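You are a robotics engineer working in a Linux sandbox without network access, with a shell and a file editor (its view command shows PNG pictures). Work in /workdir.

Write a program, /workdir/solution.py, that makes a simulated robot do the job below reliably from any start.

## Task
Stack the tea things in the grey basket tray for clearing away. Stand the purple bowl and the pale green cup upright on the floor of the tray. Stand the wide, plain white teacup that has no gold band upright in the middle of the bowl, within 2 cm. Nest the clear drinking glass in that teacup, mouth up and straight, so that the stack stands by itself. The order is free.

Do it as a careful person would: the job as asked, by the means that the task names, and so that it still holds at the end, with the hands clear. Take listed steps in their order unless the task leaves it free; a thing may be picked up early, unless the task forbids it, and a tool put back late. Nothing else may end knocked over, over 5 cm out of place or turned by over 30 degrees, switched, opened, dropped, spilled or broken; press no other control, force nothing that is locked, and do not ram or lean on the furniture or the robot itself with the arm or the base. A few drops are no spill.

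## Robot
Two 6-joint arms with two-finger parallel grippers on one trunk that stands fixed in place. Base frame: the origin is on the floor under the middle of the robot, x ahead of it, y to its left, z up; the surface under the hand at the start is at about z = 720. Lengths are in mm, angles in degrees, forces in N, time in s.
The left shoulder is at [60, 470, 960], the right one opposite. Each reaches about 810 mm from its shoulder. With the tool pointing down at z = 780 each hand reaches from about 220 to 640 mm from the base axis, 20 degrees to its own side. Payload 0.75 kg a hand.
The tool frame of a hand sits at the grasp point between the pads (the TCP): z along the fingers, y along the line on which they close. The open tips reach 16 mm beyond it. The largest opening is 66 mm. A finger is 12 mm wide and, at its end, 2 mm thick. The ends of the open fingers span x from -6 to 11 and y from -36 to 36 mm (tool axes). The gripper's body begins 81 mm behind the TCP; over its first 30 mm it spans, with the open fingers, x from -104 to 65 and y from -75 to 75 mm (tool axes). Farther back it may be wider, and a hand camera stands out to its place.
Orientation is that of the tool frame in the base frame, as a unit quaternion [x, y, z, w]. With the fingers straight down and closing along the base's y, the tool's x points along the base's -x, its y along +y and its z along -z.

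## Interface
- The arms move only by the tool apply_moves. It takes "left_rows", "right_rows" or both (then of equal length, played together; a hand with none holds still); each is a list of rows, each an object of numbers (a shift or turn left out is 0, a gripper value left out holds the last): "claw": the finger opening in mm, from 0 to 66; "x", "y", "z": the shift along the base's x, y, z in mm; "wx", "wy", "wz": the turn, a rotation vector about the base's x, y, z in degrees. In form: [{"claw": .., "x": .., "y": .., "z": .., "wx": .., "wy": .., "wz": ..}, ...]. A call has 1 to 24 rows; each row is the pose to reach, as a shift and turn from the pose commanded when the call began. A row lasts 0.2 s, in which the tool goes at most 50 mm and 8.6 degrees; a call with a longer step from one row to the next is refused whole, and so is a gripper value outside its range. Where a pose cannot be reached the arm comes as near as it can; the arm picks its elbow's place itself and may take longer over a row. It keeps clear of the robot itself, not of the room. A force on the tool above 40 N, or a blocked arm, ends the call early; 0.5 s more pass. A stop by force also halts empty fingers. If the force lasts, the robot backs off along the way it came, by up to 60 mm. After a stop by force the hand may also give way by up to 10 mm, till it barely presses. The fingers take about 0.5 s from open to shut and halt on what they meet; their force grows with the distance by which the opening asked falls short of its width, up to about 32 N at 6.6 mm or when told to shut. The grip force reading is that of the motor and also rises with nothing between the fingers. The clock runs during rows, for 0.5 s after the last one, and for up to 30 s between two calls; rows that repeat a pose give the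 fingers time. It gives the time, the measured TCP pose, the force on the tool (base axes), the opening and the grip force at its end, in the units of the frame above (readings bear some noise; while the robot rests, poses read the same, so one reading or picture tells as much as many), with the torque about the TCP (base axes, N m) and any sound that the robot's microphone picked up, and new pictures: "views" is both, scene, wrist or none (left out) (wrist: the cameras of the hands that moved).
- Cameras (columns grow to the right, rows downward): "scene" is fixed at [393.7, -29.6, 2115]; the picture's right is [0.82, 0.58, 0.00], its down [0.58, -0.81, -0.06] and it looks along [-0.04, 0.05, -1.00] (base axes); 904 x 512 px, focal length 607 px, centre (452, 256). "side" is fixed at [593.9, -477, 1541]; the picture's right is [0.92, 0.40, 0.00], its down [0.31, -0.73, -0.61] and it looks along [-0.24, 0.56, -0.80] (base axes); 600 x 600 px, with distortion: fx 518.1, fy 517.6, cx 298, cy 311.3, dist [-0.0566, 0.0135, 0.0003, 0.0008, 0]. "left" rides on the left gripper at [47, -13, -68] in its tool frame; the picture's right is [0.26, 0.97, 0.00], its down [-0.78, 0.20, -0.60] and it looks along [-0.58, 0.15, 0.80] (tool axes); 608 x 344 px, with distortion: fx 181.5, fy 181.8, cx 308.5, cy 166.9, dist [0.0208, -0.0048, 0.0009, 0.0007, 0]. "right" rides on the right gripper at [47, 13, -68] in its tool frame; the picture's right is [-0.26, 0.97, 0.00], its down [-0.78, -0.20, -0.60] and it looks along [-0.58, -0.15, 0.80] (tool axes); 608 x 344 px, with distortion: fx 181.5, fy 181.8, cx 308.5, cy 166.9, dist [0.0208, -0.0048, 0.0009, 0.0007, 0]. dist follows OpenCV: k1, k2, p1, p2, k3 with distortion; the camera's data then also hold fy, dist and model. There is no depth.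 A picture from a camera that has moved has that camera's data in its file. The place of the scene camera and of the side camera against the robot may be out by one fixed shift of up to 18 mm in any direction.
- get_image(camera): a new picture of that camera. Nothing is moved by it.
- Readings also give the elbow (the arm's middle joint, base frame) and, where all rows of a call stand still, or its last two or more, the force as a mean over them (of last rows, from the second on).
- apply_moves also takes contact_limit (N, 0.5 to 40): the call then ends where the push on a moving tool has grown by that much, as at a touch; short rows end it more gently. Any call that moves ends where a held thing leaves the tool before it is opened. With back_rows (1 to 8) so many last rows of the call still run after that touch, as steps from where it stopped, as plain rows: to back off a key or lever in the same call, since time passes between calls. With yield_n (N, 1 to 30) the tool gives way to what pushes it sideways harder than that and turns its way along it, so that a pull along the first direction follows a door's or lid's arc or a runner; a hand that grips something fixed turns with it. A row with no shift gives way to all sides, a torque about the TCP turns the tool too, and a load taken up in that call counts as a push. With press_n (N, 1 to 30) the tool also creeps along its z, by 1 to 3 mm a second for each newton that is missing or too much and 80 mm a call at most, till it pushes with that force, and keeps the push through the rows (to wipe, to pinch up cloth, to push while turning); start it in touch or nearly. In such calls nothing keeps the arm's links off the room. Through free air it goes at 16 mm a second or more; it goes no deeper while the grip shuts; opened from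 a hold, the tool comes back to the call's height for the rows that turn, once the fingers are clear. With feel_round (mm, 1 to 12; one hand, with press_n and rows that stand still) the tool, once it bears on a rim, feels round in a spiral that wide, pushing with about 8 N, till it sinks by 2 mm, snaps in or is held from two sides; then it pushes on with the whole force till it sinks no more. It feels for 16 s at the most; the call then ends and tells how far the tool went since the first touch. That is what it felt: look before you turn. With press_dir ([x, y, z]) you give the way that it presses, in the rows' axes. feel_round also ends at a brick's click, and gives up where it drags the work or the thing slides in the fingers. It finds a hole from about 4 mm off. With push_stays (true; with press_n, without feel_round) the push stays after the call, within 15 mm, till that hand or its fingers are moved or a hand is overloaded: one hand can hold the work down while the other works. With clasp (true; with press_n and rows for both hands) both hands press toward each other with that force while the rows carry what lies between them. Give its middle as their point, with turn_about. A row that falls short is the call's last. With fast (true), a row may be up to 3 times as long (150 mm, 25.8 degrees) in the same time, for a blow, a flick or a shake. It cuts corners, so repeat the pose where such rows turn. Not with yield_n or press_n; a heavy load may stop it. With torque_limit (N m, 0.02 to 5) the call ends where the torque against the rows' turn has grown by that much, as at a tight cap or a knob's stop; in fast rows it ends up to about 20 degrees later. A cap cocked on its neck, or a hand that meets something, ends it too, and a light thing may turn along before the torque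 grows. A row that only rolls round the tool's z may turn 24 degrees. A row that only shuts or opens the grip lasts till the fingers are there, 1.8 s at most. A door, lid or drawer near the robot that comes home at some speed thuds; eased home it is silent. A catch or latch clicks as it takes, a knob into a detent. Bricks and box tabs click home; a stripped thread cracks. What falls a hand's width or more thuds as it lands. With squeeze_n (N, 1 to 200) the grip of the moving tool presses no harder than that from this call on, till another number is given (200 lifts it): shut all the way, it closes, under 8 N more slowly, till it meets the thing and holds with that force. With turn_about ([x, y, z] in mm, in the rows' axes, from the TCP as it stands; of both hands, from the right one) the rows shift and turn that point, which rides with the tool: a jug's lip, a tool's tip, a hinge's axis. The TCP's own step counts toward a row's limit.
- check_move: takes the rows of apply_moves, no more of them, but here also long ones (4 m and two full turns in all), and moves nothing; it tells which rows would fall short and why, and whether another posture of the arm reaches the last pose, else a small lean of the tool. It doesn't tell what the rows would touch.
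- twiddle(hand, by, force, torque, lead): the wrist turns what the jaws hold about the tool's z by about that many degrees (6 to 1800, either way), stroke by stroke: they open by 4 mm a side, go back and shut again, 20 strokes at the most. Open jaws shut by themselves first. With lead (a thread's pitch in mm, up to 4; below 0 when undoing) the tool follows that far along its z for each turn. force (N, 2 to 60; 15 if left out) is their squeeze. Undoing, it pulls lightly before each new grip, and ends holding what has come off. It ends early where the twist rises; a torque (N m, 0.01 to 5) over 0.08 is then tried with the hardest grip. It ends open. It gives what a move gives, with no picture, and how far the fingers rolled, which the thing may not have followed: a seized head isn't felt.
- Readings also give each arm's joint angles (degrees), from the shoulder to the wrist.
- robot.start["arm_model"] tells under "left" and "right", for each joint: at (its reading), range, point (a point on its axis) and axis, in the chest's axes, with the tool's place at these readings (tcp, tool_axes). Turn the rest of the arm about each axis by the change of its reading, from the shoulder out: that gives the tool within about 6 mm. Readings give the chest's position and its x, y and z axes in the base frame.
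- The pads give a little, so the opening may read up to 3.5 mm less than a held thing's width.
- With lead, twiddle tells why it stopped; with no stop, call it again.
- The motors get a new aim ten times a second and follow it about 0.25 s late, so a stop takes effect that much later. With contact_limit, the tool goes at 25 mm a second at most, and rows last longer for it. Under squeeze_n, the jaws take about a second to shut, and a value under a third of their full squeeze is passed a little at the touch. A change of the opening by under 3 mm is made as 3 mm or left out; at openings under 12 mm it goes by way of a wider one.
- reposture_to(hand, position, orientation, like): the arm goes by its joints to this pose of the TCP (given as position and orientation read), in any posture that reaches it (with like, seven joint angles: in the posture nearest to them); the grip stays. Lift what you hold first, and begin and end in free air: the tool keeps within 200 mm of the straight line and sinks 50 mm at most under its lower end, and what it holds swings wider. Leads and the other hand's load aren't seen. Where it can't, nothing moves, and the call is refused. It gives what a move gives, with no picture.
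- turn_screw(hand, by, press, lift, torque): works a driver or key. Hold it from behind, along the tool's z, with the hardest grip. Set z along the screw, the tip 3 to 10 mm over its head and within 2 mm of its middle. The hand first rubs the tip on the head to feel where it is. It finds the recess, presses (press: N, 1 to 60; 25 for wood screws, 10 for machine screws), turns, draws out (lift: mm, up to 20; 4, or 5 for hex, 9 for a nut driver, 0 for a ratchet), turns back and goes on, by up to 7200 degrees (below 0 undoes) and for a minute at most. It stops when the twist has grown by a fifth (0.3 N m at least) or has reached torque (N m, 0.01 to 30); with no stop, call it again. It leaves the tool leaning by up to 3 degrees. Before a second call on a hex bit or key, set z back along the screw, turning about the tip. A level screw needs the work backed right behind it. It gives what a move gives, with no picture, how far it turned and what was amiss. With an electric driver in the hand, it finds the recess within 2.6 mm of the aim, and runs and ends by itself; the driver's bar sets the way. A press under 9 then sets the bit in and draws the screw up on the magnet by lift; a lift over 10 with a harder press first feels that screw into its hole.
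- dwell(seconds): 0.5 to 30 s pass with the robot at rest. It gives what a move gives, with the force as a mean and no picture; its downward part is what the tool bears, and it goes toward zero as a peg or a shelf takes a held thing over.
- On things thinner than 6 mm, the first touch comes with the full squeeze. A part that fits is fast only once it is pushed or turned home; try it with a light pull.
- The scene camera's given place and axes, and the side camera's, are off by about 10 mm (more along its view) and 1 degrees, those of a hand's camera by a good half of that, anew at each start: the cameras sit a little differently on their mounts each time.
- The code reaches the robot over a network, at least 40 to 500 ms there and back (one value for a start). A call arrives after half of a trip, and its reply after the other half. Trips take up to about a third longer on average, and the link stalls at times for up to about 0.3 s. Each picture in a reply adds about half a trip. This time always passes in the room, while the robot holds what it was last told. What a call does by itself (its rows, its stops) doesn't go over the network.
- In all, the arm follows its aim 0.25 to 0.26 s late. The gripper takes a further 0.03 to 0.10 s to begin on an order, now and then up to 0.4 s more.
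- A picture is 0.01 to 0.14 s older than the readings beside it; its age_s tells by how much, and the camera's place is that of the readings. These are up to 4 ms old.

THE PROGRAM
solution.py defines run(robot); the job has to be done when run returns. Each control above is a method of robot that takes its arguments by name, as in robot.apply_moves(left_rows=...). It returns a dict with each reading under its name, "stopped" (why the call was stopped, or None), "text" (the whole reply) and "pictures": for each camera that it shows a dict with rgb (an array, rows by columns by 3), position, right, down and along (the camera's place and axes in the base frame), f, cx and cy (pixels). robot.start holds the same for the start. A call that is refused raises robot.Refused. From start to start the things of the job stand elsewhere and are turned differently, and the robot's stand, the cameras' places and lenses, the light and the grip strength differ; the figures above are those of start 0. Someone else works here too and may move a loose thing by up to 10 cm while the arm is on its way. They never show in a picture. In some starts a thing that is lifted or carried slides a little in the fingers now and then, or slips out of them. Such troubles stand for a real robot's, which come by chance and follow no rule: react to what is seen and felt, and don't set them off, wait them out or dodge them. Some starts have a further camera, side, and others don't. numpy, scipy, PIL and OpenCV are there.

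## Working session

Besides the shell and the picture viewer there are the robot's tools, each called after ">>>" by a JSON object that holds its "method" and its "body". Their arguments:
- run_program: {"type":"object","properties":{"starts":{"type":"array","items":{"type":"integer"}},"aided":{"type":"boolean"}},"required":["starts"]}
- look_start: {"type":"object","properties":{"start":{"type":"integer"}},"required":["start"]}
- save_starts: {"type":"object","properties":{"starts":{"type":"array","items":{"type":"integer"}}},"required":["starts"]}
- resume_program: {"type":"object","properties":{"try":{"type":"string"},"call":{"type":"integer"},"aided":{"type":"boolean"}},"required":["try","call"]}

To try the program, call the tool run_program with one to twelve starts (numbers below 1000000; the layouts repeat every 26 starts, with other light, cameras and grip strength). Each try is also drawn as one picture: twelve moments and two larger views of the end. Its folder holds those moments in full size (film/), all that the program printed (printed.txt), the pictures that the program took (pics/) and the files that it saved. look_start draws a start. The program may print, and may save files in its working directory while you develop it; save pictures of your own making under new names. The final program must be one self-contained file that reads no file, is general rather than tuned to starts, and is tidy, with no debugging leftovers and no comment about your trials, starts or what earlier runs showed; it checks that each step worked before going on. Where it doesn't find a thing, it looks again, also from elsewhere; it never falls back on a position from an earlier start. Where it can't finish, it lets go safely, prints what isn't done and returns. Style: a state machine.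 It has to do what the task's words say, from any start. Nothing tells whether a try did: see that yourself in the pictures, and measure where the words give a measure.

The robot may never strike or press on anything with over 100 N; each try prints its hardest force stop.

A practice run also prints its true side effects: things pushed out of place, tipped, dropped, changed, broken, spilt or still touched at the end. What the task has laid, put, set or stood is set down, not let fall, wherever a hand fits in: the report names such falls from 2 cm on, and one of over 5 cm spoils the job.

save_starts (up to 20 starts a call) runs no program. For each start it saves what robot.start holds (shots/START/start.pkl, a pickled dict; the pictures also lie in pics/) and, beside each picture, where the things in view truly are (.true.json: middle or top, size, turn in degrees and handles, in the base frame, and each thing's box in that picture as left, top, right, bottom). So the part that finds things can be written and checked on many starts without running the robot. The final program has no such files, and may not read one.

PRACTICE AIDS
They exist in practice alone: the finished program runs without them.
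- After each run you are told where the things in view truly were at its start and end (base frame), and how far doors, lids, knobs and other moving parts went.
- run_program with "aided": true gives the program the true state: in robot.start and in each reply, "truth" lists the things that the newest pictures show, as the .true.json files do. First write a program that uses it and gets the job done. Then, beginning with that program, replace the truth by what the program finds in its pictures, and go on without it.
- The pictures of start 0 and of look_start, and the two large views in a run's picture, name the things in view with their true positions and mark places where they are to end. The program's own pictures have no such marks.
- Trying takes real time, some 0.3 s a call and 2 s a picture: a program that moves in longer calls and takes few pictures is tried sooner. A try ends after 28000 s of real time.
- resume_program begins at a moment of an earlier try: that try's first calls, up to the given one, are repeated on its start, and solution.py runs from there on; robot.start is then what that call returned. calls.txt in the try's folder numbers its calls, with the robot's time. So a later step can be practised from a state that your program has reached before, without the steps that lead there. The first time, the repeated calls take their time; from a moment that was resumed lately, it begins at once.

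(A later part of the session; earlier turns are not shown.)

View /workdir/v/a.png

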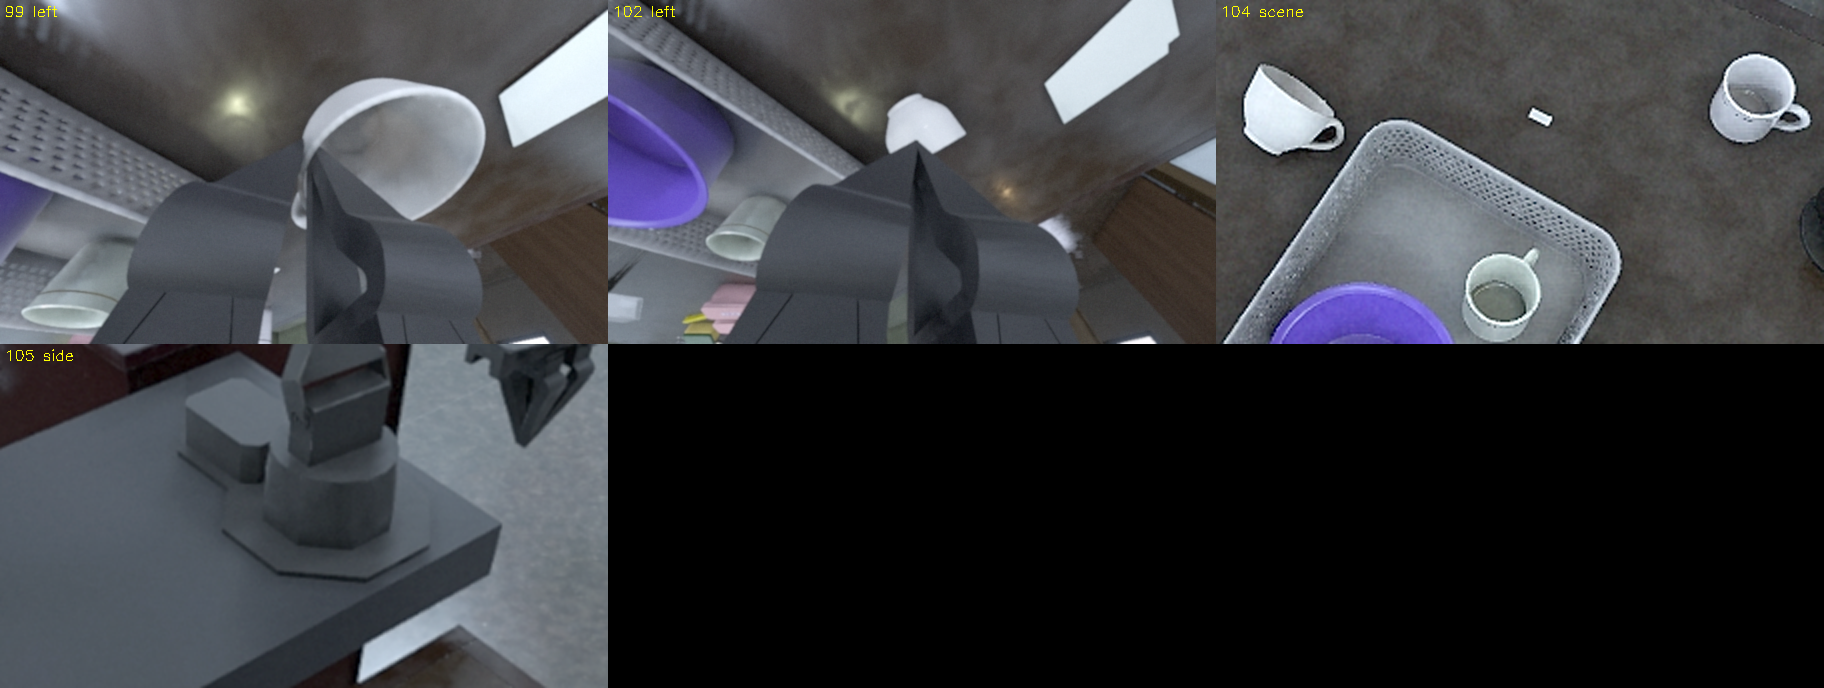

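```bash
cd /workdir && wc -l src/*.py && cat src/p1_geometry.py src/p2_shapes.py
```

```text
  169 src/p1_geometry.py
   99 src/p2_shapes.py
  291 src/p3_vision.py
   65 src/p4_scan.py
  142 src/p5_arm.py
  190 src/p6_world.py
  124 src/p7_plan.py
  303 src/p8_job.py
 1383 total
"""Stack the tea things in the tray.

Each vessel is found by its rim, fitted to the pictures' edges, pinched by its wall and set down under
the eye of the hand's camera. The same fits tell how far the arms' readings and the cameras are out.
Lengths are in mm and angles in degrees.
"""
from functools import lru_cache
from itertools import product

import cv2
import numpy as np
from scipy.ndimage import map_coordinates, maximum_filter
from scipy.spatial.distance import cdist
from scipy.spatial.transform import Rotation

RAD = np.pi / 180
UP = np.array([0.0, 0.0, 1.0])
DOWN = np.diag([-1.0, 1.0, -1.0])
TABLE_Z = 720.0
CLEAR_Z = 885.0
HANDS = {"left": 1, "right": -1}


class Trouble(Exception):
    """A step has not worked."""


# ---------------------------------------------------------------- geometry

def turn(vector):
    """Rotation matrix of a rotation vector in degrees."""
    return cv2.Rodrigues(np.asarray(vector, float) * RAD)[0]


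def turn_of(matrix):
    return Rotation.from_matrix(matrix).as_rotvec(degrees=True)


def unit(v):
    return v / (np.linalg.norm(v, axis=-1, keepdims=True) + 1e-12)


def heading(degrees):
    return np.array([np.cos(degrees * RAD), np.sin(degrees * RAD), 0.0])


def bearing(v):
    return np.arctan2(v[1], v[0]) / RAD


def wrap(degrees):
    return (degrees + 180.0) % 360.0 - 180.0


def between(a, b, count):
    share = np.linspace(0, 1, count).reshape((-1,) + (1,) * np.ndim(a))
    return a + share * (b - a)


def squared(matrix):
    """The rotation nearest to a matrix of rounded axes."""
    u, _, vt = np.linalg.svd(matrix)
    return u @ vt


class Pose:
    """A rigid placement: p is its origin, the columns of R are its axes."""

    def __init__(self, p, R=None):
        self.p = np.array(p, float)
        self.R = np.eye(3) if R is None else np.array(R, float)

    @classmethod
    def of(cls, numbers):
        """From x, y, z, lean about x, lean about y and yaw."""
        return cls(numbers[:3], turn([numbers[3], numbers[4], 0]) @ turn(UP * numbers[5]))

    def numbers(self):
        return np.r_[self.p, self.lean()[:2], bearing(self.upright().R[:, 0])]

    def lean(self):
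        """The rotation vector that takes the vertical to this pose's z."""
        return unit(np.cross(UP, self.R[:, 2])) * np.arccos(np.clip(self.R[2, 2], -1, 1)) / RAD

    def tilt(self):
        return np.linalg.norm(self.lean())

    def upright(self):
        return Pose(self.p, turn(-self.lean()) @ self.R)

    def __matmul__(self, other):
        return Pose(self.p + self.R @ other.p, self.R @ other.R)

    def inverse(self):
        return Pose(-self.R.T @ self.p, self.R.T)

    def out(self, points):
        return points @ self.R.T + self.p

    def into(self, points):
        return (points - self.p) @ self.R

    def shifted(self, shift):
        return Pose(self.p + shift, self.R)

    def at_height(self, z):
        return Pose([self.p[0], self.p[1], z], self.R)

    def error_to(self, other):
        """The shift and the turn that take this pose to another."""
        return np.r_[other.p - self.p, turn_of(other.R @ self.R.T)]


class Chain:
    """The kinematics of one arm, from the robot's own arm model."""

    def __init__(self, model, chest):
        self.used = [i for i, axis in enumerate(model["axis"]) if np.linalg.norm(axis) > 0.5]
        self.at = np.array(model["at"])[self.used]
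        self.range = np.array(model["range"])[self.used]
        self.points = chest.out(np.array(model["point"])[self.used])
        self.axes = unit(np.array(model["axis"])[self.used]) @ chest.R.T
        self.tool = chest @ Pose(model["tcp"], squared(np.array(model["tool_axes"]).T))
        self.shoulder, elbow, wrist = self.points[[1, 2, 4]]
        self.reach = np.linalg.norm(elbow - self.shoulder) + np.linalg.norm(wrist - elbow)
        self.wrist = self.tool.into(wrist)

    def forward(self, joints):
        """The tool's pose, and its shift and turn for each degree of each joint."""
        R, t, points, axes = np.eye(3), np.zeros(3), [], []
        for point, axis, angle in zip(self.points, self.axes, joints - self.at):
            points.append(R @ point + t)
            axes.append(R @ axis)
            step = turn(axis * angle)
            t, R = t + R @ (point - step @ point), R @ step
        tool = Pose(t, R) @ self.tool
        return tool, np.hstack([np.cross(axes, tool.p - points) * RAD, axes]).T

    def inverse(self, pose):
        """The joints that reach a pose with the elbow up, or None."""
        if np.linalg.norm(pose.out(self.wrist) - self.shoulder) > self.reach:
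            return None
        joints = self.at.copy()
        for free in (5, 6):
            for _ in range(25):
                tool, jacobian = self.forward(joints)
                error = tool.error_to(pose)
                if free == 5:
                    error[3:] = np.cross(tool.R[:, 2], pose.R[:, 2]) / RAD
                    jacobian[3:] -= np.outer(tool.R[:, 2], tool.R[:, 2] @ jacobian[3:])
                if np.abs(error).max() < (1.0 if free == 5 else 0.02):
                    break
                step = np.linalg.lstsq(jacobian[:, :free], error, rcond=1e-4)[0]
                joints[:free] += step * min(1.0, 30 / np.abs(step).max())
            else:
                return None
            if free == 5:
                joints[5] += turn_of(pose.R @ tool.R.T) @ self.forward(joints)[1][3:, 5]
        return wrap(joints)

    def follow(self, joints, poses):
        """The joints along a way of poses that starts near the given joints."""
        track = []
        for pose in poses:
            for _ in range(2):
                tool, jacobian = self.forward(joints)
                joints = joints + np.clip(np.linalg.lstsq(jacobian, tool.error_to(pose), rcond=1e-3)[0], -15, 15)
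            track.append(joints)
        return np.array(track)


# ------------------------------------------------------------------ shapes

class Shape:
    """An open vessel: rings of (radius, height) from the rim down, round a point or a rectangle.

    seat: how high over its foot a thing stands in it. handle: how far its handle reaches along its x.
    pinch: the radius, the depth under the rim and the lean at which the fingers take its wall.
    looks: the lowest and highest contrast to what is round it, greenness and blueness.
    """

    STEPS = 72

    def __init__(self, label, rings, seat=0, core=(0, 0), handle=0, flange=0, channel="light",
                 pinch=None, looks=None):
        self.label, self.seat, self.handle, self.flange = label, seat, handle, flange
        self.channel, self.pinch, self.looks = channel, pinch, looks
        self.rings, self.core = np.array(rings, float), np.array(core, float)
        self.radius, self.height = self.rings[0]
        self.points = np.vstack([self.ring(*ring) for ring in self.rings])
        corners = self.rings - [1.5, 0]
        if flange:
            corners = np.insert(corners, 1, corners[0] - [flange, 0], 0)
        self.profile = between(corners[:-1], corners[1:], 24).reshape(-1, 2)
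        arc = np.linspace(-100, 100, 14 if handle else 0) * RAD
        self.handle_points = np.c_[self.radius + (handle - self.radius - 3) * np.cos(arc), 0 * arc,
                                   self.height - 24 + 18 * np.sin(arc)]

    def ring(self, radius, height, steps=STEPS):
        angles = (np.arange(steps) + 0.5) * 2 * np.pi / steps
        spokes = np.c_[np.cos(angles), np.sin(angles)]
        return np.c_[spokes * radius + np.sign(spokes) * self.core, np.full(steps, height)]

    def spread(self, points):
        """How far points in the shape's own frame lie from its axis or core."""
        return np.linalg.norm(np.maximum(np.abs(points[..., :2]) - self.core, 0), axis=-1)

    def radius_at(self, height):
        return np.interp(height, self.rings[::-1, 1], self.rings[::-1, 0])

    def gap(self, points, wall=True):
        """The least room between points in the shape's own frame and its wall or handle."""
        near = points[(points[:, 2] < self.height + 20) & (self.spread(points) < self.radius + 50)]
        gaps = [20.0]
        if len(near) and wall:
            gaps.append(cdist(np.c_[self.spread(near), near[:, 2]], self.profile).min() - 1.5)
        if len(near) and self.handle:
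            gaps.append(cdist(near, self.handle_points).min() - 5)
        return min(gaps)

    def grip(self, azimuth, flip, pitch):
        """The tool's pose in the shape's own frame with the wall between the fingers."""
        radius, depth, lean = self.pinch
        spoke = heading(azimuth)
        axes = turn(np.cross(UP, spoke) * lean) @ turn(UP * (azimuth - 90 * flip)) @ DOWN @ turn([0, pitch, 0])
        return Pose(spoke * radius + UP * (self.height - depth) - axes[:, 0] * FINGER_MIDDLE, axes)


SHAPES = {
    "tray": Shape("grey tray", [(39, 67.5), (23, 3)], seat=3, core=(97, 137.3)),
    "bowl": Shape("purple bowl", [(88, 78), (62.8, 0)], seat=4, flange=7, channel="purple",
                  pinch=(79, 11, 17), looks=[(-9, 9), (-9, -0.1), (0.3, 9)]),
    "teacup": Shape("white teacup", [(44, 61), (41.6, 40), (38.8, 25), (30.4, 12), (22.6, 0)],
                    seat=10, handle=69, pinch=(41, 5, 5), looks=[(0, 9), (-0.1, 0.05), (-0.2, 0.15)]),
    "cup": Shape("pale green cup", [(33.7, 69.5), (31.6, 8), (24.6, 0)], handle=62,
                 pinch=(31.5, 6, 1), looks=[(-0.2, 9), (0.05, 0.2), (-0.35, 0)]),
    "glass": Shape("drinking glass", [(35.8, 107.7), (27.3, 0)], channel="clear",
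                   pinch=(33, 9, 5), looks=[(-0.8, 0.4), (-0.15, 0.15), (-0.3, 0.3)]),
}

# One finger, as x, distance outward from its pad, and z: its two convex parts and its tip's outline.
FINGER = [
    np.array([(7, 0, 16), (7, 3, 16), (-2, 0, 16), (-2, 3, 16),
              (19, 4, -38), (19, 25, -38), (-21, 4, -38), (-21, 22, -38)], float),
    np.array([(20, 4, -36), (20, 24, -36), (27, 6, -48), (27, 27, -48), (22, 7, -62), (22, 27, -62),
              (-21, 4, -38), (-30, 7, -62), (-30, 27, -62)], float),
]
FINGER_TIP = np.array([(14.4, 18.5, -20), (7.1, 3.2, 16), (7.1, 0, 16), (-2.2, 0, 16), (-15.2, 3.5, -20)])
FINGER_MIDDLE = 2.4
HAND_CAMERA = np.array([47.0, 0.0, -68.0])


def on_finger(points, opening, side):
    return (points + [0, opening / 2, 0]) * [1, side, 1]


def hull_points(corners):
    first, second = np.triu_indices(len(corners), 1)
    return between(corners[first], corners[second], 10).reshape(-1, 3)


@lru_cache(maxsize=None)
def hand_points(opening):
    """Points all over the fingers, the camera and the front of the gripper's body."""
    camera = np.array([(x, y, -55) for x in (30, 70) for y in (-35, 35)], float)
    body = np.array([(x, y, -81) for x in (-104, 65) for y in (-75, 75)], float)
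    fingers = [on_finger(hull_points(part), opening, side) for part in FINGER for side in (-1, 1)]
    return np.vstack(fingers + [hull_points(camera), hull_points(body)])
```

```bash
cd /workdir && cat src/p3_vision.py src/p4_scan.py
```

```text
# ------------------------------------------------------------------ vision

class Belief:
    """One Gaussian over named blocks of unknowns: mounts, joint offsets and the things' poses."""

    def __init__(self):
        self.mean, self.cov, self.slot = np.zeros(0), np.zeros((0, 0)), {}

    def __getitem__(self, name):
        return self.mean[self.slot[name]]

    def set(self, name, mean, sigma):
        if name not in self.slot:
            self.slot[name] = slice(len(self.mean), len(self.mean) + len(sigma))
            self.mean = np.pad(self.mean, (0, len(sigma)))
            self.cov = np.pad(self.cov, (0, len(sigma)))
        slot = self.slot[name]
        self.mean[slot] = mean
        self.cov[slot, :] = self.cov[:, slot] = 0
        self.loosen(name, sigma)

    def loosen(self, name, sigma):
        """Add doubt: one sigma for each unknown, or a matrix whose columns are independent errors."""
        root = np.diag(sigma) if np.ndim(sigma) == 1 else sigma
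        self.cov[self.slot[name], self.slot[name]] += root @ root.T

    def save(self):
        return self.mean.copy(), self.cov.copy()

    def restore(self, saved):
        self.mean, self.cov = saved[0].copy(), saved[1].copy()


class View:
    """One picture and the camera that took it."""

    def __init__(self, name, picture):
        self.name = name
        rgb = picture["rgb"].astype(np.float32)
        self.size = np.array(rgb.shape[1::-1])
        self.focal = np.array([picture["f"], picture.get("fy", picture["f"])])
        self.centre = np.array([picture["cx"], picture["cy"]])
        self.dist = np.array(picture.get("dist", np.zeros(5)), float)
        axes = np.array([picture["right"], picture["down"], picture["along"]], float).T
        self.given = self.pose = Pose(picture["position"], squared(axes))
        self.hidden = np.zeros(rgb.shape[:2], np.uint8)
        self.rgb = cv2.GaussianBlur(rgb, (0, 0), 0.7)
        light, purple = self.rgb.mean(2), self.rgb[..., 2] - self.rgb[..., 1]
        self.channels = {"light": self.rgb[..., 1], "purple": purple + 0.15 * light, "dark": -light,
                         "clear": 100 * np.log(light + 20)}

    def place(self, belief):
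        """Put the camera where the belief has it; gives its shift and turn for each unknown."""
        error = belief[self.name]
        self.pose = Pose(self.given.p + error[:3], turn(error[3:]) @ self.given.R)
        jacobian = np.zeros((6, len(belief.mean)))
        jacobian[:, belief.slot[self.name]] = np.eye(6)
        return jacobian

    def project(self, points):
        local = self.pose.into(points)
        flat = local[..., :2] / np.maximum(local[..., 2:], 1e-3)
        x, y = flat[..., 0], flat[..., 1]
        k1, k2, p1, p2, _ = self.dist
        r2 = np.minimum(x * x + y * y, 5.0)
        gain = 1 + k1 * r2 + k2 * r2 * r2
        bent = np.stack([x * gain + 2 * p1 * x * y + p2 * (r2 + 2 * x * x),
                         y * gain + 2 * p2 * x * y + p1 * (r2 + 2 * y * y)], -1)
        return np.clip(bent * self.focal + self.centre, -9000, 9000)

    def shows(self, pixels):
        inside = ((pixels > 3) & (pixels < self.size - 4)).all(-1)
        index = np.where(inside[..., None], pixels + 0.5, 0).astype(int)
        return inside & (self.hidden[index[..., 1], index[..., 0]] == 0)

    def sample(self, image, pixels):
        return map_coordinates(image, [pixels[..., 1], pixels[..., 0]], order=1, mode="nearest")

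    def colours(self, points):
        """The logarithms of the colours at those of the points that are in view, darkest first."""
        pixels = self.project(points)
        columns, rows = (pixels[self.shows(pixels)] + 0.5).astype(int).T
        colours = np.log(self.rgb[rows, columns] + 5)
        return colours[np.argsort(colours.sum(1))]


class HandView(View):
    """A picture from a hand's camera, whose place follows from the arm's joints."""

    def __init__(self, arm, picture):
        super().__init__(arm.name, picture)
        self.arm, self.joints, self.opening = arm, arm.joints(), arm.opening()
        self.mount = arm.chain.forward(self.joints)[0].inverse() @ self.given

    def place(self, belief):
        self.tool, moves = self.arm.true_pose(self.joints)
        error = belief[self.name + " mount"]
        self.pose = self.tool @ Pose(self.mount.p + error[:3], turn(error[3:]) @ self.mount.R)
        lever = lever_arm(self.pose.p - self.tool.p)
        jacobian = np.zeros((6, len(belief.mean)))
        jacobian[:, belief.slot[self.name + " joints"]] = lever @ moves
        jacobian[:, belief.slot[self.name + " play"]] = lever
        jacobian[:, belief.slot[self.name + " mount"]] = np.kron(np.eye(2), self.tool.R)
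        return jacobian

    def finger_points(self, points, side):
        return self.tool.out(on_finger(points, self.opening, side))

    def hide_fingers(self, margin):
        self.hidden[:] = 0
        for side in (-1, 1):
            for part in FINGER:
                pixels = self.project(self.finger_points(hull_points(part), side)).astype(np.int32)
                cv2.fillConvexPoly(self.hidden, cv2.convexHull(pixels), 1)
        self.hidden = cv2.dilate(self.hidden, np.ones((2 * margin + 1,) * 2, np.uint8))


def lever_arm(offset):
    """What a body's shift and turn at one point come to at a point that lies offset from it."""
    lever = np.eye(6)
    lever[:3, 3:] = np.cross(np.eye(3), offset).T * RAD
    return lever


class Edges:
    """Points on a model's outline as one camera should see them, with their outward normals."""

    SPACING = 4.0

    def __init__(self, view, channel, starts, ends, keep=None):
        self.view, self.channel = view, channel
        counts = np.maximum(1, np.linalg.norm(ends - starts, axis=1).astype(int))
        segment = np.repeat(np.arange(len(counts)), counts)
        share = np.concatenate([(np.arange(n) + 0.5) / n for n in counts])
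        along = (ends - starts)[segment]
        points = starts[segment] + along * share[:, None]
        pixels = view.project(points)
        strides = np.minimum(np.linalg.norm(np.diff(pixels, axis=0), axis=1), self.SPACING)
        chosen = np.r_[True, np.diff(np.r_[0, np.cumsum(strides)] // self.SPACING) > 0]
        chosen &= view.shows(pixels)
        if keep is not None and chosen.any():
            chosen[chosen] = keep(points[chosen])
        self.points, self.pixels = points[chosen], pixels[chosen]
        self.tangents = unit(view.project(self.points + 0.2 * unit(along[chosen])) - self.pixels)
        self.normals = np.c_[-self.tangents[:, 1], self.tangents[:, 0]]
        self.slopes = np.stack([view.project(self.points + 0.1 * step) - self.pixels
                                for step in np.eye(3)], -1) * 10

    def flow(self, centre):
        """Each point's way in the picture for a shift of the model and a turn about a centre."""
        turning = np.cross((self.points - centre)[:, None], self.slopes) * RAD
        return np.concatenate([self.slopes, turning], -1)

    def find(self, reach):
        """For each point the best falling edge along its normal: offset in pixels and strength.

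        In the clear channel an edge may fall or rise.
        """
        steps = np.arange(-reach - 1.5, reach + 1.6, 0.5)
        pixels = self.pixels[:, None] + self.normals[:, None] * steps[:, None]
        image = self.view.channels[self.channel]
        values = sum(self.view.sample(image, pixels + self.tangents[:, None] * aside)
                     for aside in (-1.5, 0, 1.5)) / 3
        fall, steps = (values[:, :-4] - values[:, 4:]) / 2, steps[3:-3]
        if self.channel == "clear":
            fall = np.abs(fall)
        before, here, after = fall[:, :-2], fall[:, 1:-1], fall[:, 2:]
        peaks = np.where((here >= before) & (here > after), here, 0)
        best = np.argmax(np.sqrt(np.maximum(peaks, 0)) * np.exp(-0.6 * (steps / reach) ** 2), 1)
        rows = np.arange(len(best))
        before, here, after = before[rows, best], here[rows, best], after[rows, best]
        finer = 0.25 * (after - before) / np.maximum(2 * here - before - after, 1e-3)
        return steps[best] + np.clip(finer, -0.5, 0.5), peaks[rows, best]


def blocked(eye, points, shape, pose, margin=2.5):
    """Which of the points the wall of another vessel hides from the eye."""
    eye, points = pose.into(eye), pose.into(points)
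    low = np.clip(points[:, 2], 0, None)
    heights = between(np.full(len(points), shape.height + margin), low, 6)
    rays = eye + (points - eye) * ((heights - eye[2]) / (points[:, 2] - eye[2]))[..., None]
    gaps = shape.spread(rays) - shape.radius_at(heights)
    return (low < shape.height + margin) & (gaps.min(0) < margin) & (gaps.max(0) > -margin)


def outline(view, channel, shape, pose, others):
    """The silhouette of a vessel, without what other vessels hide and without its handle.

    A clear vessel shows both edges of its rim all round as well.
    """
    points = pose.out(shape.points)
    depth = np.maximum(view.pose.p[2] - points[:, 2:], 1.0)
    plan = 1000 * (points[:, :2] - view.pose.p[:2]) / depth
    first = cv2.convexHull(plan.astype(np.float32), returnPoints=False)[:, 0]
    second = np.roll(first, -1)
    wanted = np.ones(len(first), bool)
    if shape.flange:
        wanted = first // shape.STEPS == second // shape.STEPS
    rims = []
    if shape.channel == "clear":
        wanted = np.maximum(first, second) >= shape.STEPS
        rims = [pose.out(shape.ring(shape.radius - wall, shape.height)) for wall in (0, 2.5)]
    starts = np.vstack([points[first[wanted]]] + rims)
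    ends = np.vstack([points[second[wanted]]] + [np.roll(rim, -1, 0) for rim in rims])

    def keep(candidates):
        seen = np.ones(len(candidates), bool)
        for other in others:
            seen &= ~blocked(view.pose.p, candidates, *other)
        if shape.handle:
            gaps = cdist(view.project(candidates), view.project(pose.out(shape.handle_points))).min(1)
            seen &= gaps > 6 * view.focal[0] / np.linalg.norm(pose.p - view.pose.p)
        return seen

    return Edges(view, channel, starts, ends, keep)


class Sighting:
    """What one fit made of one model: its points in view, and the share that lie on an edge."""

    def __init__(self, edges):
        offsets, strengths = edges.find(3)
        self.count = len(offsets)
        self.support = np.mean((np.abs(offsets) < 1.3) & (strengths > 3)) if self.count else 0.0

    def good(self, support=0.5):
        return self.count >= 12 and self.support >= support


def fit(belief, models, noise=1.5):
    """Move the belief till the models lie on the picture's edges; gives a Sighting for each.

    models() gives, for the belief as it stands, a dict of (edges, flow), flow being each point's way
    in the picture for each unknown.
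    """
    prior, information = belief.mean.copy(), np.linalg.inv(belief.cov)
    search(belief, models, prior, information)
    for reach in (7, 5, 3, 2, 2):
        normal, pull = information.copy(), information @ (prior - belief.mean)
        for edges, flow in models().values():
            offsets, strengths = edges.find(reach)
            rows = np.einsum("nk,nkj->nj", edges.normals, flow)
            weights = np.clip(strengths / 6 - 0.3, 0, 1) / (1 + (offsets / (0.3 * reach)) ** 2) / noise ** 2
            normal += rows.T @ (rows * weights[:, None])
            pull += rows.T @ (weights * offsets)
        belief.mean += np.linalg.solve(normal, pull)
    cov = np.linalg.inv(normal)
    belief.cov = (cov + cov.T) / 2
    return {name: Sighting(edges) for name, (edges, _) in models().items()}


def search(belief, models, prior, information):
    """Draw guesses from the belief, ever closer round the best one, to land near the right edges."""
    random = np.random.default_rng(0)
    root = np.linalg.cholesky(belief.cov)
    scale = 1.2
    while True:
        parts = [(edges, flow[::3] @ root) for edges, flow in models().values() if len(flow)]
        if not parts:
            return
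        doubt = scale * max(np.median(np.linalg.norm(flow, axis=(1, 2))) for _, flow in parts)
        if doubt < 2.5:
            return
        flows = np.vstack([flow.reshape(-1, len(prior)) for _, flow in parts])
        _, sizes, ways = np.linalg.svd(flows, full_matrices=False)
        ways = ways[sizes > 1e-2 * sizes[0]]
        draws = scale * random.standard_normal((1500, len(ways))) @ ways
        draws[0] = 0
        off = belief.mean - prior + draws @ root.T
        score = -0.5 * np.einsum("ki,ki->k", off @ information, off)
        blur = float(np.clip(doubt / 5, 1.2, 5))
        for edges, flow in parts:
            pixels = edges.pixels[::3] + np.einsum("nij,kj->kni", flow, draws, optimize=True)
            score += edge_evidence(edges.view, edges.channel, pixels, edges.normals[::3], blur).sum(1)
        belief.mean += root @ draws[np.argmax(score)]
        scale *= 0.55


def edge_evidence(view, channel, pixels, normals, blur):
    """From -1 to 1, how much the picture has an edge across each normal within about blur pixels."""
    image = view.channels[channel]
    if channel != "clear":
        smooth, step = cv2.GaussianBlur(image, (0, 0), blur), normals * blur
        return np.clip((view.sample(smooth, pixels - step) - view.sample(smooth, pixels + step)) / 25, -0.3, 1)
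    down, right = np.gradient(image)
    doubled = (right + 1j * down) ** 2 / (right ** 2 + down ** 2 + 16)
    wanted = (normals[:, 0] + 1j * normals[:, 1]) ** 2
    return 1.5 * sum(view.sample(cv2.GaussianBlur(part(doubled), (0, 0), 0.7 * blur), pixels) * part(wanted)
                     for part in (np.real, np.imag))


# --------------------------------------------------------- table-wide scan

PITCH = 2.5
GRID = np.stack(np.meshgrid(np.arange(150, 860, PITCH), np.arange(-620, 620, PITCH), indexing="ij"), -1)


def plan_edges(view, z):
    """A picture laid flat on the level z: its edges as doubled angles, and where it shows anything."""
    pixels = view.project(np.dstack([GRID, np.full(GRID.shape[:2], z)])).astype(np.float32)
    plan = cv2.remap(np.log(view.rgb + 15), pixels, None, cv2.INTER_LINEAR)
    slope = np.gradient(plan, axis=0) + 1j * np.gradient(plan, axis=1)
    field = (slope ** 2).mean(2) / ((np.abs(slope) ** 2).mean(2) + 0.04 ** 2)
    shown = view.shows(pixels)
    return field * shown, shown


def rim_stencil(shape, yaw):
    """The edges that a vessel's rim should make in such a plan."""
    cells = int((np.linalg.norm(shape.core) + shape.radius) / PITCH) + 3
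    steps = np.arange(-cells, cells + 1) * PITCH
    own = (steps[:, None] + 1j * steps) * np.exp(-1j * yaw * RAD)
    spoke = (own.real - np.clip(own.real, -shape.core[0], shape.core[0])
             + 1j * (own.imag - np.clip(own.imag, -shape.core[1], shape.core[1])))
    weight = np.exp(-0.5 * ((np.abs(spoke) - shape.radius + 1) / 1.8) ** 2)
    return weight / weight.sum() * np.exp(2j * (np.angle(spoke) + yaw * RAD))


def correlate(image, stencil):
    return cv2.filter2D(image.astype(np.float32), -1, stencil, borderType=cv2.BORDER_CONSTANT)


def scan(views, shape, count):
    """The likeliest places of a vessel's rim over the whole table, as (score, pose)."""
    plans = [plan_edges(view, TABLE_Z + shape.height) for view in views]
    yaws = np.arange(0, 180, 3) if shape.core.any() else [0]
    scores = []
    for yaw in yaws:
        stencil = rim_stencil(shape, yaw)
        matches = [correlate(field.real, stencil.real) + correlate(field.imag, stencil.imag)
                   for field, _ in plans]
        seen = correlate(sum(shown for _, shown in plans), np.abs(stencil))
        scores.append(sum(0.3 * match + 0.7 * maximum_filter(match, 3) for match in matches) / (seen + 0.3))
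    best, turned = np.max(scores, 0), np.argmax(scores, 0)
    peaks = np.argwhere((best == maximum_filter(best, 13)) & (best > 0.1))
    peaks = sorted(map(tuple, peaks), key=lambda cell: -best[cell])[:count]
    return [(best[cell], Pose(np.r_[GRID[cell], TABLE_Z], turn(UP * yaws[turned[cell]]))) for cell in peaks]


def handle_yaw(views, shape, pose):
    """The yaw at which a handle stands out light beside a vessel."""
    yaws = np.arange(0, 360, 4)
    rails = shape.handle_points[2:-2] + np.array([0, -13, 13])[:, None, None] * [0, 1, 0]
    points = np.array([Pose(pose.p, turn(UP * yaw)).out(rails) for yaw in yaws])
    total, count = 0, 8
    for view in views:
        body = np.zeros_like(view.hidden)
        cv2.fillConvexPoly(body, cv2.convexHull(view.project(pose.out(shape.points)).astype(np.int32)), 1)
        pixels = view.project(points)
        free = view.shows(pixels).all(1) & (view.sample(cv2.dilate(body, None), pixels) == 0).all(1)
        light = view.sample(view.channels["clear"], pixels)
        total += (np.clip((light[:, 0] - light[:, 1:].max(1)) / 25, -0.3, 1) * free).sum(1)
        count += free.sum(1)
    return yaws[np.argmax(total / count)]
```

```bash
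cd /workdir && cat src/p5_arm.py src/p6_world.py
```

```text
# -------------------------------------------------------------------- arms

class Arm:
    """One arm. Its poses are true ones: the readings corrected by what the pictures have shown.

    A soft joint sags under the weight that it bears and trails by its friction, so commands lead by both.
    SAG and DRAG are in degrees for each mm by which a degree of the joint lifts the tool.
    """

    SAG = np.array([0, 0.17, 0.06, 0, 0, 0])
    DRAG = np.array([0, 0.115, 0, 0, 0, 0])
    FRICTION = np.array([0.18, 0.2, 0.43, 0.13, 0.2, 0.17])
    LONGEST_CALL = 21

    def __init__(self, world, name):
        self.world, self.belief, self.name = world, world.belief, name
        start = world.reply
        chest = Pose(start["chest position"], squared(np.array(start["chest axes"]).T))
        self.chain = Chain(start["arm_model"][name], chest)
        self.trend = np.zeros(6)

    def forget(self):
        self.belief.set(self.name + " joints", 0, [1.2, 0.8, 1, 3, 2.5, 3])
        self.belief.set(self.name + " mount", 0, [5, 5, 4, 0.5, 0.5, 0.3])
        self.forget_play()

    def forget_play(self):
        self.belief.set(self.name + " play", 0, [1, 1, 1, 0.2, 0.2, 0.2])

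    def joints(self):
        return np.array(self.world.reply[self.name + "_joint angles"])[self.chain.used]

    def opening(self):
        return self.world.reply[self.name + "_grip_width"]

    def true_pose(self, joints):
        tool, moves = self.chain.forward(joints + self.belief[self.name + " joints"])
        play = self.belief[self.name + " play"]
        return Pose(tool.p + play[:3], turn(play[3:]) @ tool.R), moves

    def pose(self):
        return self.true_pose(self.joints())[0]

    def joints_for(self, pose):
        """The readings at which the tool is truly at the pose, or None."""
        play = self.belief[self.name + " play"]
        joints = self.chain.inverse(Pose(pose.p - play[:3], turn(-play[3:]) @ pose.R))
        return None if joints is None else joints - self.belief[self.name + " joints"]

    def distance(self, points):
        """How far points lie from the shoulder, seen from above."""
        return np.linalg.norm((points - self.chain.shoulder)[..., :2], axis=-1)

    def strain(self, pose):
        """How awkward a pose is: near full stretch, folded tight or with the hand spun far."""
        joints = self.joints_for(pose)
        low, high = self.chain.range.T
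        if joints is None or joints[2] < 32 or (joints < low + 8).any() or (joints > high - 8).any():
            return np.inf
        return (max(0, 60 - joints[2], 2 * (joints[2] - 105)) / 10) ** 2 + (joints[5] / 130) ** 4

    def waypoints(self, pose, speed, about):
        """A straight move of a point that rides with the tool, in eased legs of one call each."""
        now, goal = self.joints(), self.joints_for(pose)
        if goal is None:
            raise Trouble("a pose is out of the %s arm's reach" % self.name)
        here, moves = self.chain.forward(now)
        start, end = here @ Pose(about), self.chain.forward(goal)[0] @ Pose(about)
        change = Pose(end.p - start.p, end.R @ start.R.T).numbers()
        spin = (goal - now)[[0, 5]] @ moves[5, [0, 5]]
        change[5] = spin + wrap(change[5] - spin)
        length = max(np.linalg.norm(change[:3]) / speed, np.linalg.norm(change[3:]) / min(6, speed / 2.5))
        legs = int(1.5 * length / self.LONGEST_CALL) + 1
        share = np.linspace(0, 1, max(2, int(1.5 * length / legs) + 1) + 1)
        share -= 0.5 * np.sin(2 * np.pi * share) / (2 * np.pi)
        steps = [[Pose.of(change * (leg + part) / legs) for part in share] for leg in range(legs)]
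        return [[Pose(start.p + step.p, step.R @ start.R) @ Pose(-about) for step in leg] for leg in steps]

    def command(self, joints):
        """The pose to command for the arm to stand at these readings, given each joint's last way."""
        lift = self.chain.forward(joints)[1][2]
        lead = self.SAG * lift + self.trend * (self.FRICTION + self.DRAG * np.abs(lift))
        return self.chain.forward(joints + lead)[0]

    def move(self, pose, speed=30, claw=None, about=np.zeros(3)):
        """Go to a pose at about speed mm a row. Gives why the arm was stopped, or None."""
        for leg in self.waypoints(pose, speed, about):
            start, track, steps = self.command(self.joints()), self.chain.follow(self.joints(), leg), []
            moving = np.ptp(track, axis=0) > 0.12
            for row, joints in enumerate(track):
                ahead = track[min(row + 3, len(track) - 1)] - joints
                wanted = np.where(moving & (np.abs(ahead) > 0.02), np.sign(ahead), self.trend)
                self.trend += np.clip(wanted - self.trend, -0.7, 0.7) if row else wanted - self.trend
                steps.append(start.error_to(self.command(joints)))
            stopped = self.play(steps + steps[-1:], claw)
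            if stopped:
                return stopped
        return None

    def play(self, steps, claw=None):
        rows = [dict(zip(("x", "y", "z", "wx", "wy", "wz"), map(float, step))) for step in steps]
        if claw is not None:
            rows = [dict(row, claw=float(claw)) for row in rows]
        self.world.reply = self.world.robot.apply_moves(**{self.name + "_rows": rows})
        return self.world.reply["stopped"]

    def go(self, pose, speed=30, within=np.inf, **options):
        """Move through free air, then take up what the soft joints have left undone."""
        for _ in range(3):
            stopped = self.move(pose, speed, **options)
            if stopped:
                raise Trouble("the %s arm was stopped: %s" % (self.name, stopped))
            if self.miss(pose) < within:
                break

    def miss(self, pose):
        return np.linalg.norm(self.pose().error_to(pose) * [1, 1, 0.5, 1.5, 1.5, 0.5])

    def grip(self, claw):
        self.play([np.zeros(6)] * 3, claw)

    def back_off(self, distance):
        self.go(self.pose() @ Pose(-UP * distance), 8)

    def park(self):
        here, rest = self.pose(), Pose([270, 450 * HANDS[self.name], 1040], DOWN)
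        if here.p[2] < CLEAR_Z - 10:
            self.go(here.at_height(CLEAR_Z), 20)
        if np.linalg.norm(here.p - rest.p) > 60:
            self.go(rest)

    def lookout(self, point, height, spin=0, pitch=0):
        """A pose from which the hand's camera has a point in clear view from that far above."""
        way = bearing(point - self.chain.shoulder)
        axes = turn(UP * (way + spin * HANDS[self.name])) @ turn([0, pitch, 0]) @ DOWN
        gaze = axes @ [-0.33, 0, 0.94]
        pose = Pose(point + gaze * height / gaze[2] - axes @ HAND_CAMERA, axes)
        shifts = [heading(way) * distance for distance in np.arange(-200, 201, 20)]
        return min((pose.shifted(shift) for shift in shifts),
                   key=lambda option: self.strain(option) + (np.linalg.norm(option.p - pose.p) / 30) ** 2)


# ------------------------------------------------------------------- world

STANDING = np.array([0.3, 0.3, 0.3, 0.1, 0.1, 0.3])
STAND_CORNER = np.array([175.0, 850.0])


class World:
    """Where the cameras, the hands and the things are, kept up to date from pictures."""

    def __init__(self, robot):
        self.robot, self.reply, self.belief = robot, robot.start, Belief()
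        self.fixed = [name for name in ("scene", "side") if name in robot.start["pictures"]]
        self.arms = {name: Arm(self, name) for name in HANDS}
        self.known, self.grey, self.mistaken = set(), {}, []
        self.forget()

    def forget(self):
        self.known.clear()
        self.grey.clear()
        for name in self.fixed:
            self.belief.set(name, 0, [10, 10, 14, 0.8, 0.8, 0.8])
        for name in SHAPES:
            self.belief.set(name, 0, STANDING)
        for arm in self.arms.values():
            arm.forget()

    def pose(self, name):
        return Pose.of(self.belief[name])

    def put(self, name, pose, sigma=0):
        self.belief.set(name, pose.numbers(), np.maximum(STANDING, sigma))
        self.known.add(name)

    def loosen(self, name, distance):
        self.belief.loosen(name, np.array([1, 1, 0, 0, 0, 0.2]) * distance)

    def others(self, *names):
        return [(SHAPES[other], self.pose(other)) for other in sorted(self.known - set(names))]

    def inside(self, point, name):
        shape = SHAPES[name]
        return name in self.known and shape.spread(self.pose(name).into(point)) < shape.radius

    def view(self, camera):
        picture = self.robot.get_image(camera=camera)["pictures"][camera]
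        if camera not in self.arms:
            view = View(camera, picture)
            view.place(self.belief)
            return view
        self.arms[camera].forget_play()
        view = HandView(self.arms[camera], picture)
        view.place(self.belief)
        view.hide_fingers(5)
        return view

    def edges(self, view, name):
        """A thing's outline; over the pale tray a pale cup may be lighter or darker than its ground."""
        shape, pose = SHAPES[name], self.pose(name)
        channel = "clear" if shape.handle and self.inside(pose.p, "tray") else shape.channel
        return outline(view, channel, shape, pose, self.others(name))

    def refine(self, view, names, camera_free=True):
        """Fit the named things, and with them the camera, to one picture."""
        def models():
            camera, parts = view.place(self.belief), {}
            for name in names:
                edges, telling = self.edges(view, name), [1, 1, 1, 1, 1, SHAPES[name].core.any()]
                flow = -edges.flow(view.pose.p) @ camera * camera_free
                flow[..., self.belief.slot[name]] = edges.flow(self.pose(name).p) * telling
                parts[name] = edges, flow
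            return parts

        return fit(self.belief, models)

    def observe(self, view, names):
        """Refine, leaving out each thing that does not lie on the edges. Gives the things confirmed."""
        names = [name for name in names if name in self.known]
        while names:
            saved = self.belief.save()
            sightings = self.refine(view, names)
            shown = [name for name in names if sightings[name].count]
            worst = min(shown, key=lambda name: sightings[name].support, default=None)
            if worst is None or sightings[worst].support >= 0.5:
                return {name for name in names if sightings[name].good()}
            self.belief.restore(saved)
            view.place(self.belief)
            names.remove(worst)
        return set()

    def fit_fingers(self, view):
        """Find the hand camera's mount from where it sees its own open fingers."""
        def models():
            camera, parts = view.place(self.belief), {}
            mount = self.belief.slot[view.name + " mount"]
            for side in (-1, 1):
                corners = view.finger_points(FINGER_TIP[::side], side)
                edges = Edges(view, "dark", corners[:-1], corners[1:])
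                flow = np.zeros((len(edges.points), 2, len(self.belief.mean)))
                flow[..., mount] = -edges.flow(view.pose.p) @ camera[:, mount]
                parts[side] = edges, flow
            return parts

        saved = self.belief.save()
        view.hidden[:] = 0
        found = all(sighting.good(0.35) for sighting in fit(self.belief, models, noise=3).values())
        if not found:
            self.belief.restore(saved)
        view.place(self.belief)
        view.hide_fingers(5)
        return found

    def fit_held(self, view, name, held):
        """A thing's pose in the tool frame: the last known one, unless the picture shows that it has slid."""
        pose = view.tool @ held
        self.put(name, pose)
        before = Sighting(self.edges(view, name)).support
        slips = np.kron(np.eye(2), view.tool.R) * [3, 1, 5, 1.5, 6, 4]
        self.belief.loosen(name, lever_arm(pose.p - view.tool.p) @ slips)
        if self.refine(view, [name], camera_free=False)[name].good(max(0.45, before + 0.06)):
            pose = self.pose(name)
        self.put(name, pose)
        return view.tool.inverse() @ pose

    def note_grey(self, view):
        """Take the tray's floor as this camera's grey."""
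        floor = np.vstack([SHAPES["tray"].ring(-inset, 3) for inset in (10, 40, 70)])
        colours = view.colours(self.pose("tray").out(floor))
        if len(colours) > 50:
            self.grey.setdefault(view.name, np.median(colours[len(colours) // 2:], 0))

    def mismatch(self, name, pose, views):
        """How far the colours at a place are from those of the named thing."""
        shape, features = SHAPES[name], []
        mouth, surround = (np.vstack([shape.ring(shape.radius * share, shape.height, 40) for share in shares])
                           for shares in (np.linspace(0.6, 0.97, 6), (1.3, 1.6)))
        for view in views:
            within, without = view.colours(pose.out(mouth)), view.colours(pose.out(surround))
            within = within[within.max(1) < np.log(250)]
            if view.name in self.grey and len(within) > 80 and len(without) > 20:
                colour = np.median(within[len(within) // 2:], 0)
                red, green, blue = colour - self.grey[view.name]
                features.append([colour.mean() - np.median(without.mean(1)),
                                 green - (red + blue) / 2, blue - green])
        if shape.looks is None or not features:
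            return 0.0
        feature = np.median(features, 0)
        return np.abs(feature - np.clip(feature, *np.transpose(shape.looks))) @ [0.8, 8, 2]

    def rest(self, name, pose):
        """A pose found by its rim, stood on whatever is under it; None if another thing is there."""
        shape, z = SHAPES[name], TABLE_Z
        for other, place in self.others(name):
            if shape.core.any() or shape.radius > other.radius + other.core[0] + 5:
                continue
            spread = other.spread(place.into(pose.p))
            if other.seat and spread < other.radius - 0.8 * shape.rings[-1, 0]:
                z = max(z, place.p[2] + other.seat)
            elif spread < other.radius + 0.6 * shape.radius:
                return None
        return pose.at_height(z)

    def locate(self, name, views):
        """Search the whole table for a thing. Where it is not found, all stays as it was."""
        shape, saved, known, ranked = SHAPES[name], self.belief.save(), set(self.known), []
        for score, pose in scan(views, shape, 10):
            pose = self.rest(name, pose)
            if pose is not None:
                score -= self.mismatch(name, pose, views)
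                score -= 0.1 * sum(np.linalg.norm(pose.p - place) < 15 for place in self.mistaken)
                ranked.append((score, pose))
        for score, pose in sorted(ranked, key=lambda entry: -entry[0])[:3]:
            if score < 0.25:
                break
            self.put(name, pose, [3, 3, 0, 0, 0, 1.5])
            if any([self.refine(view, [name], camera_free=False)[name].good(0.55) for view in views]):
                pose = self.pose(name)
                if shape.handle:
                    pose = Pose(pose.p, turn(UP * handle_yaw(views, shape, pose)))
                self.put(name, pose, [4, 4, 0, 0, 0, 1.5])
                return True
            self.belief.restore(saved)
        self.known = known
        return False

    def room(self, points, *skipped):
        """The least gap between points and the robot's stand or any vessel but the skipped ones."""
        gaps = [shape.gap(pose.into(points)) for shape, pose in self.others(*skipped)]
        return min(gaps + [(points[:, ::2] - STAND_CORNER).max(1).min()])
```

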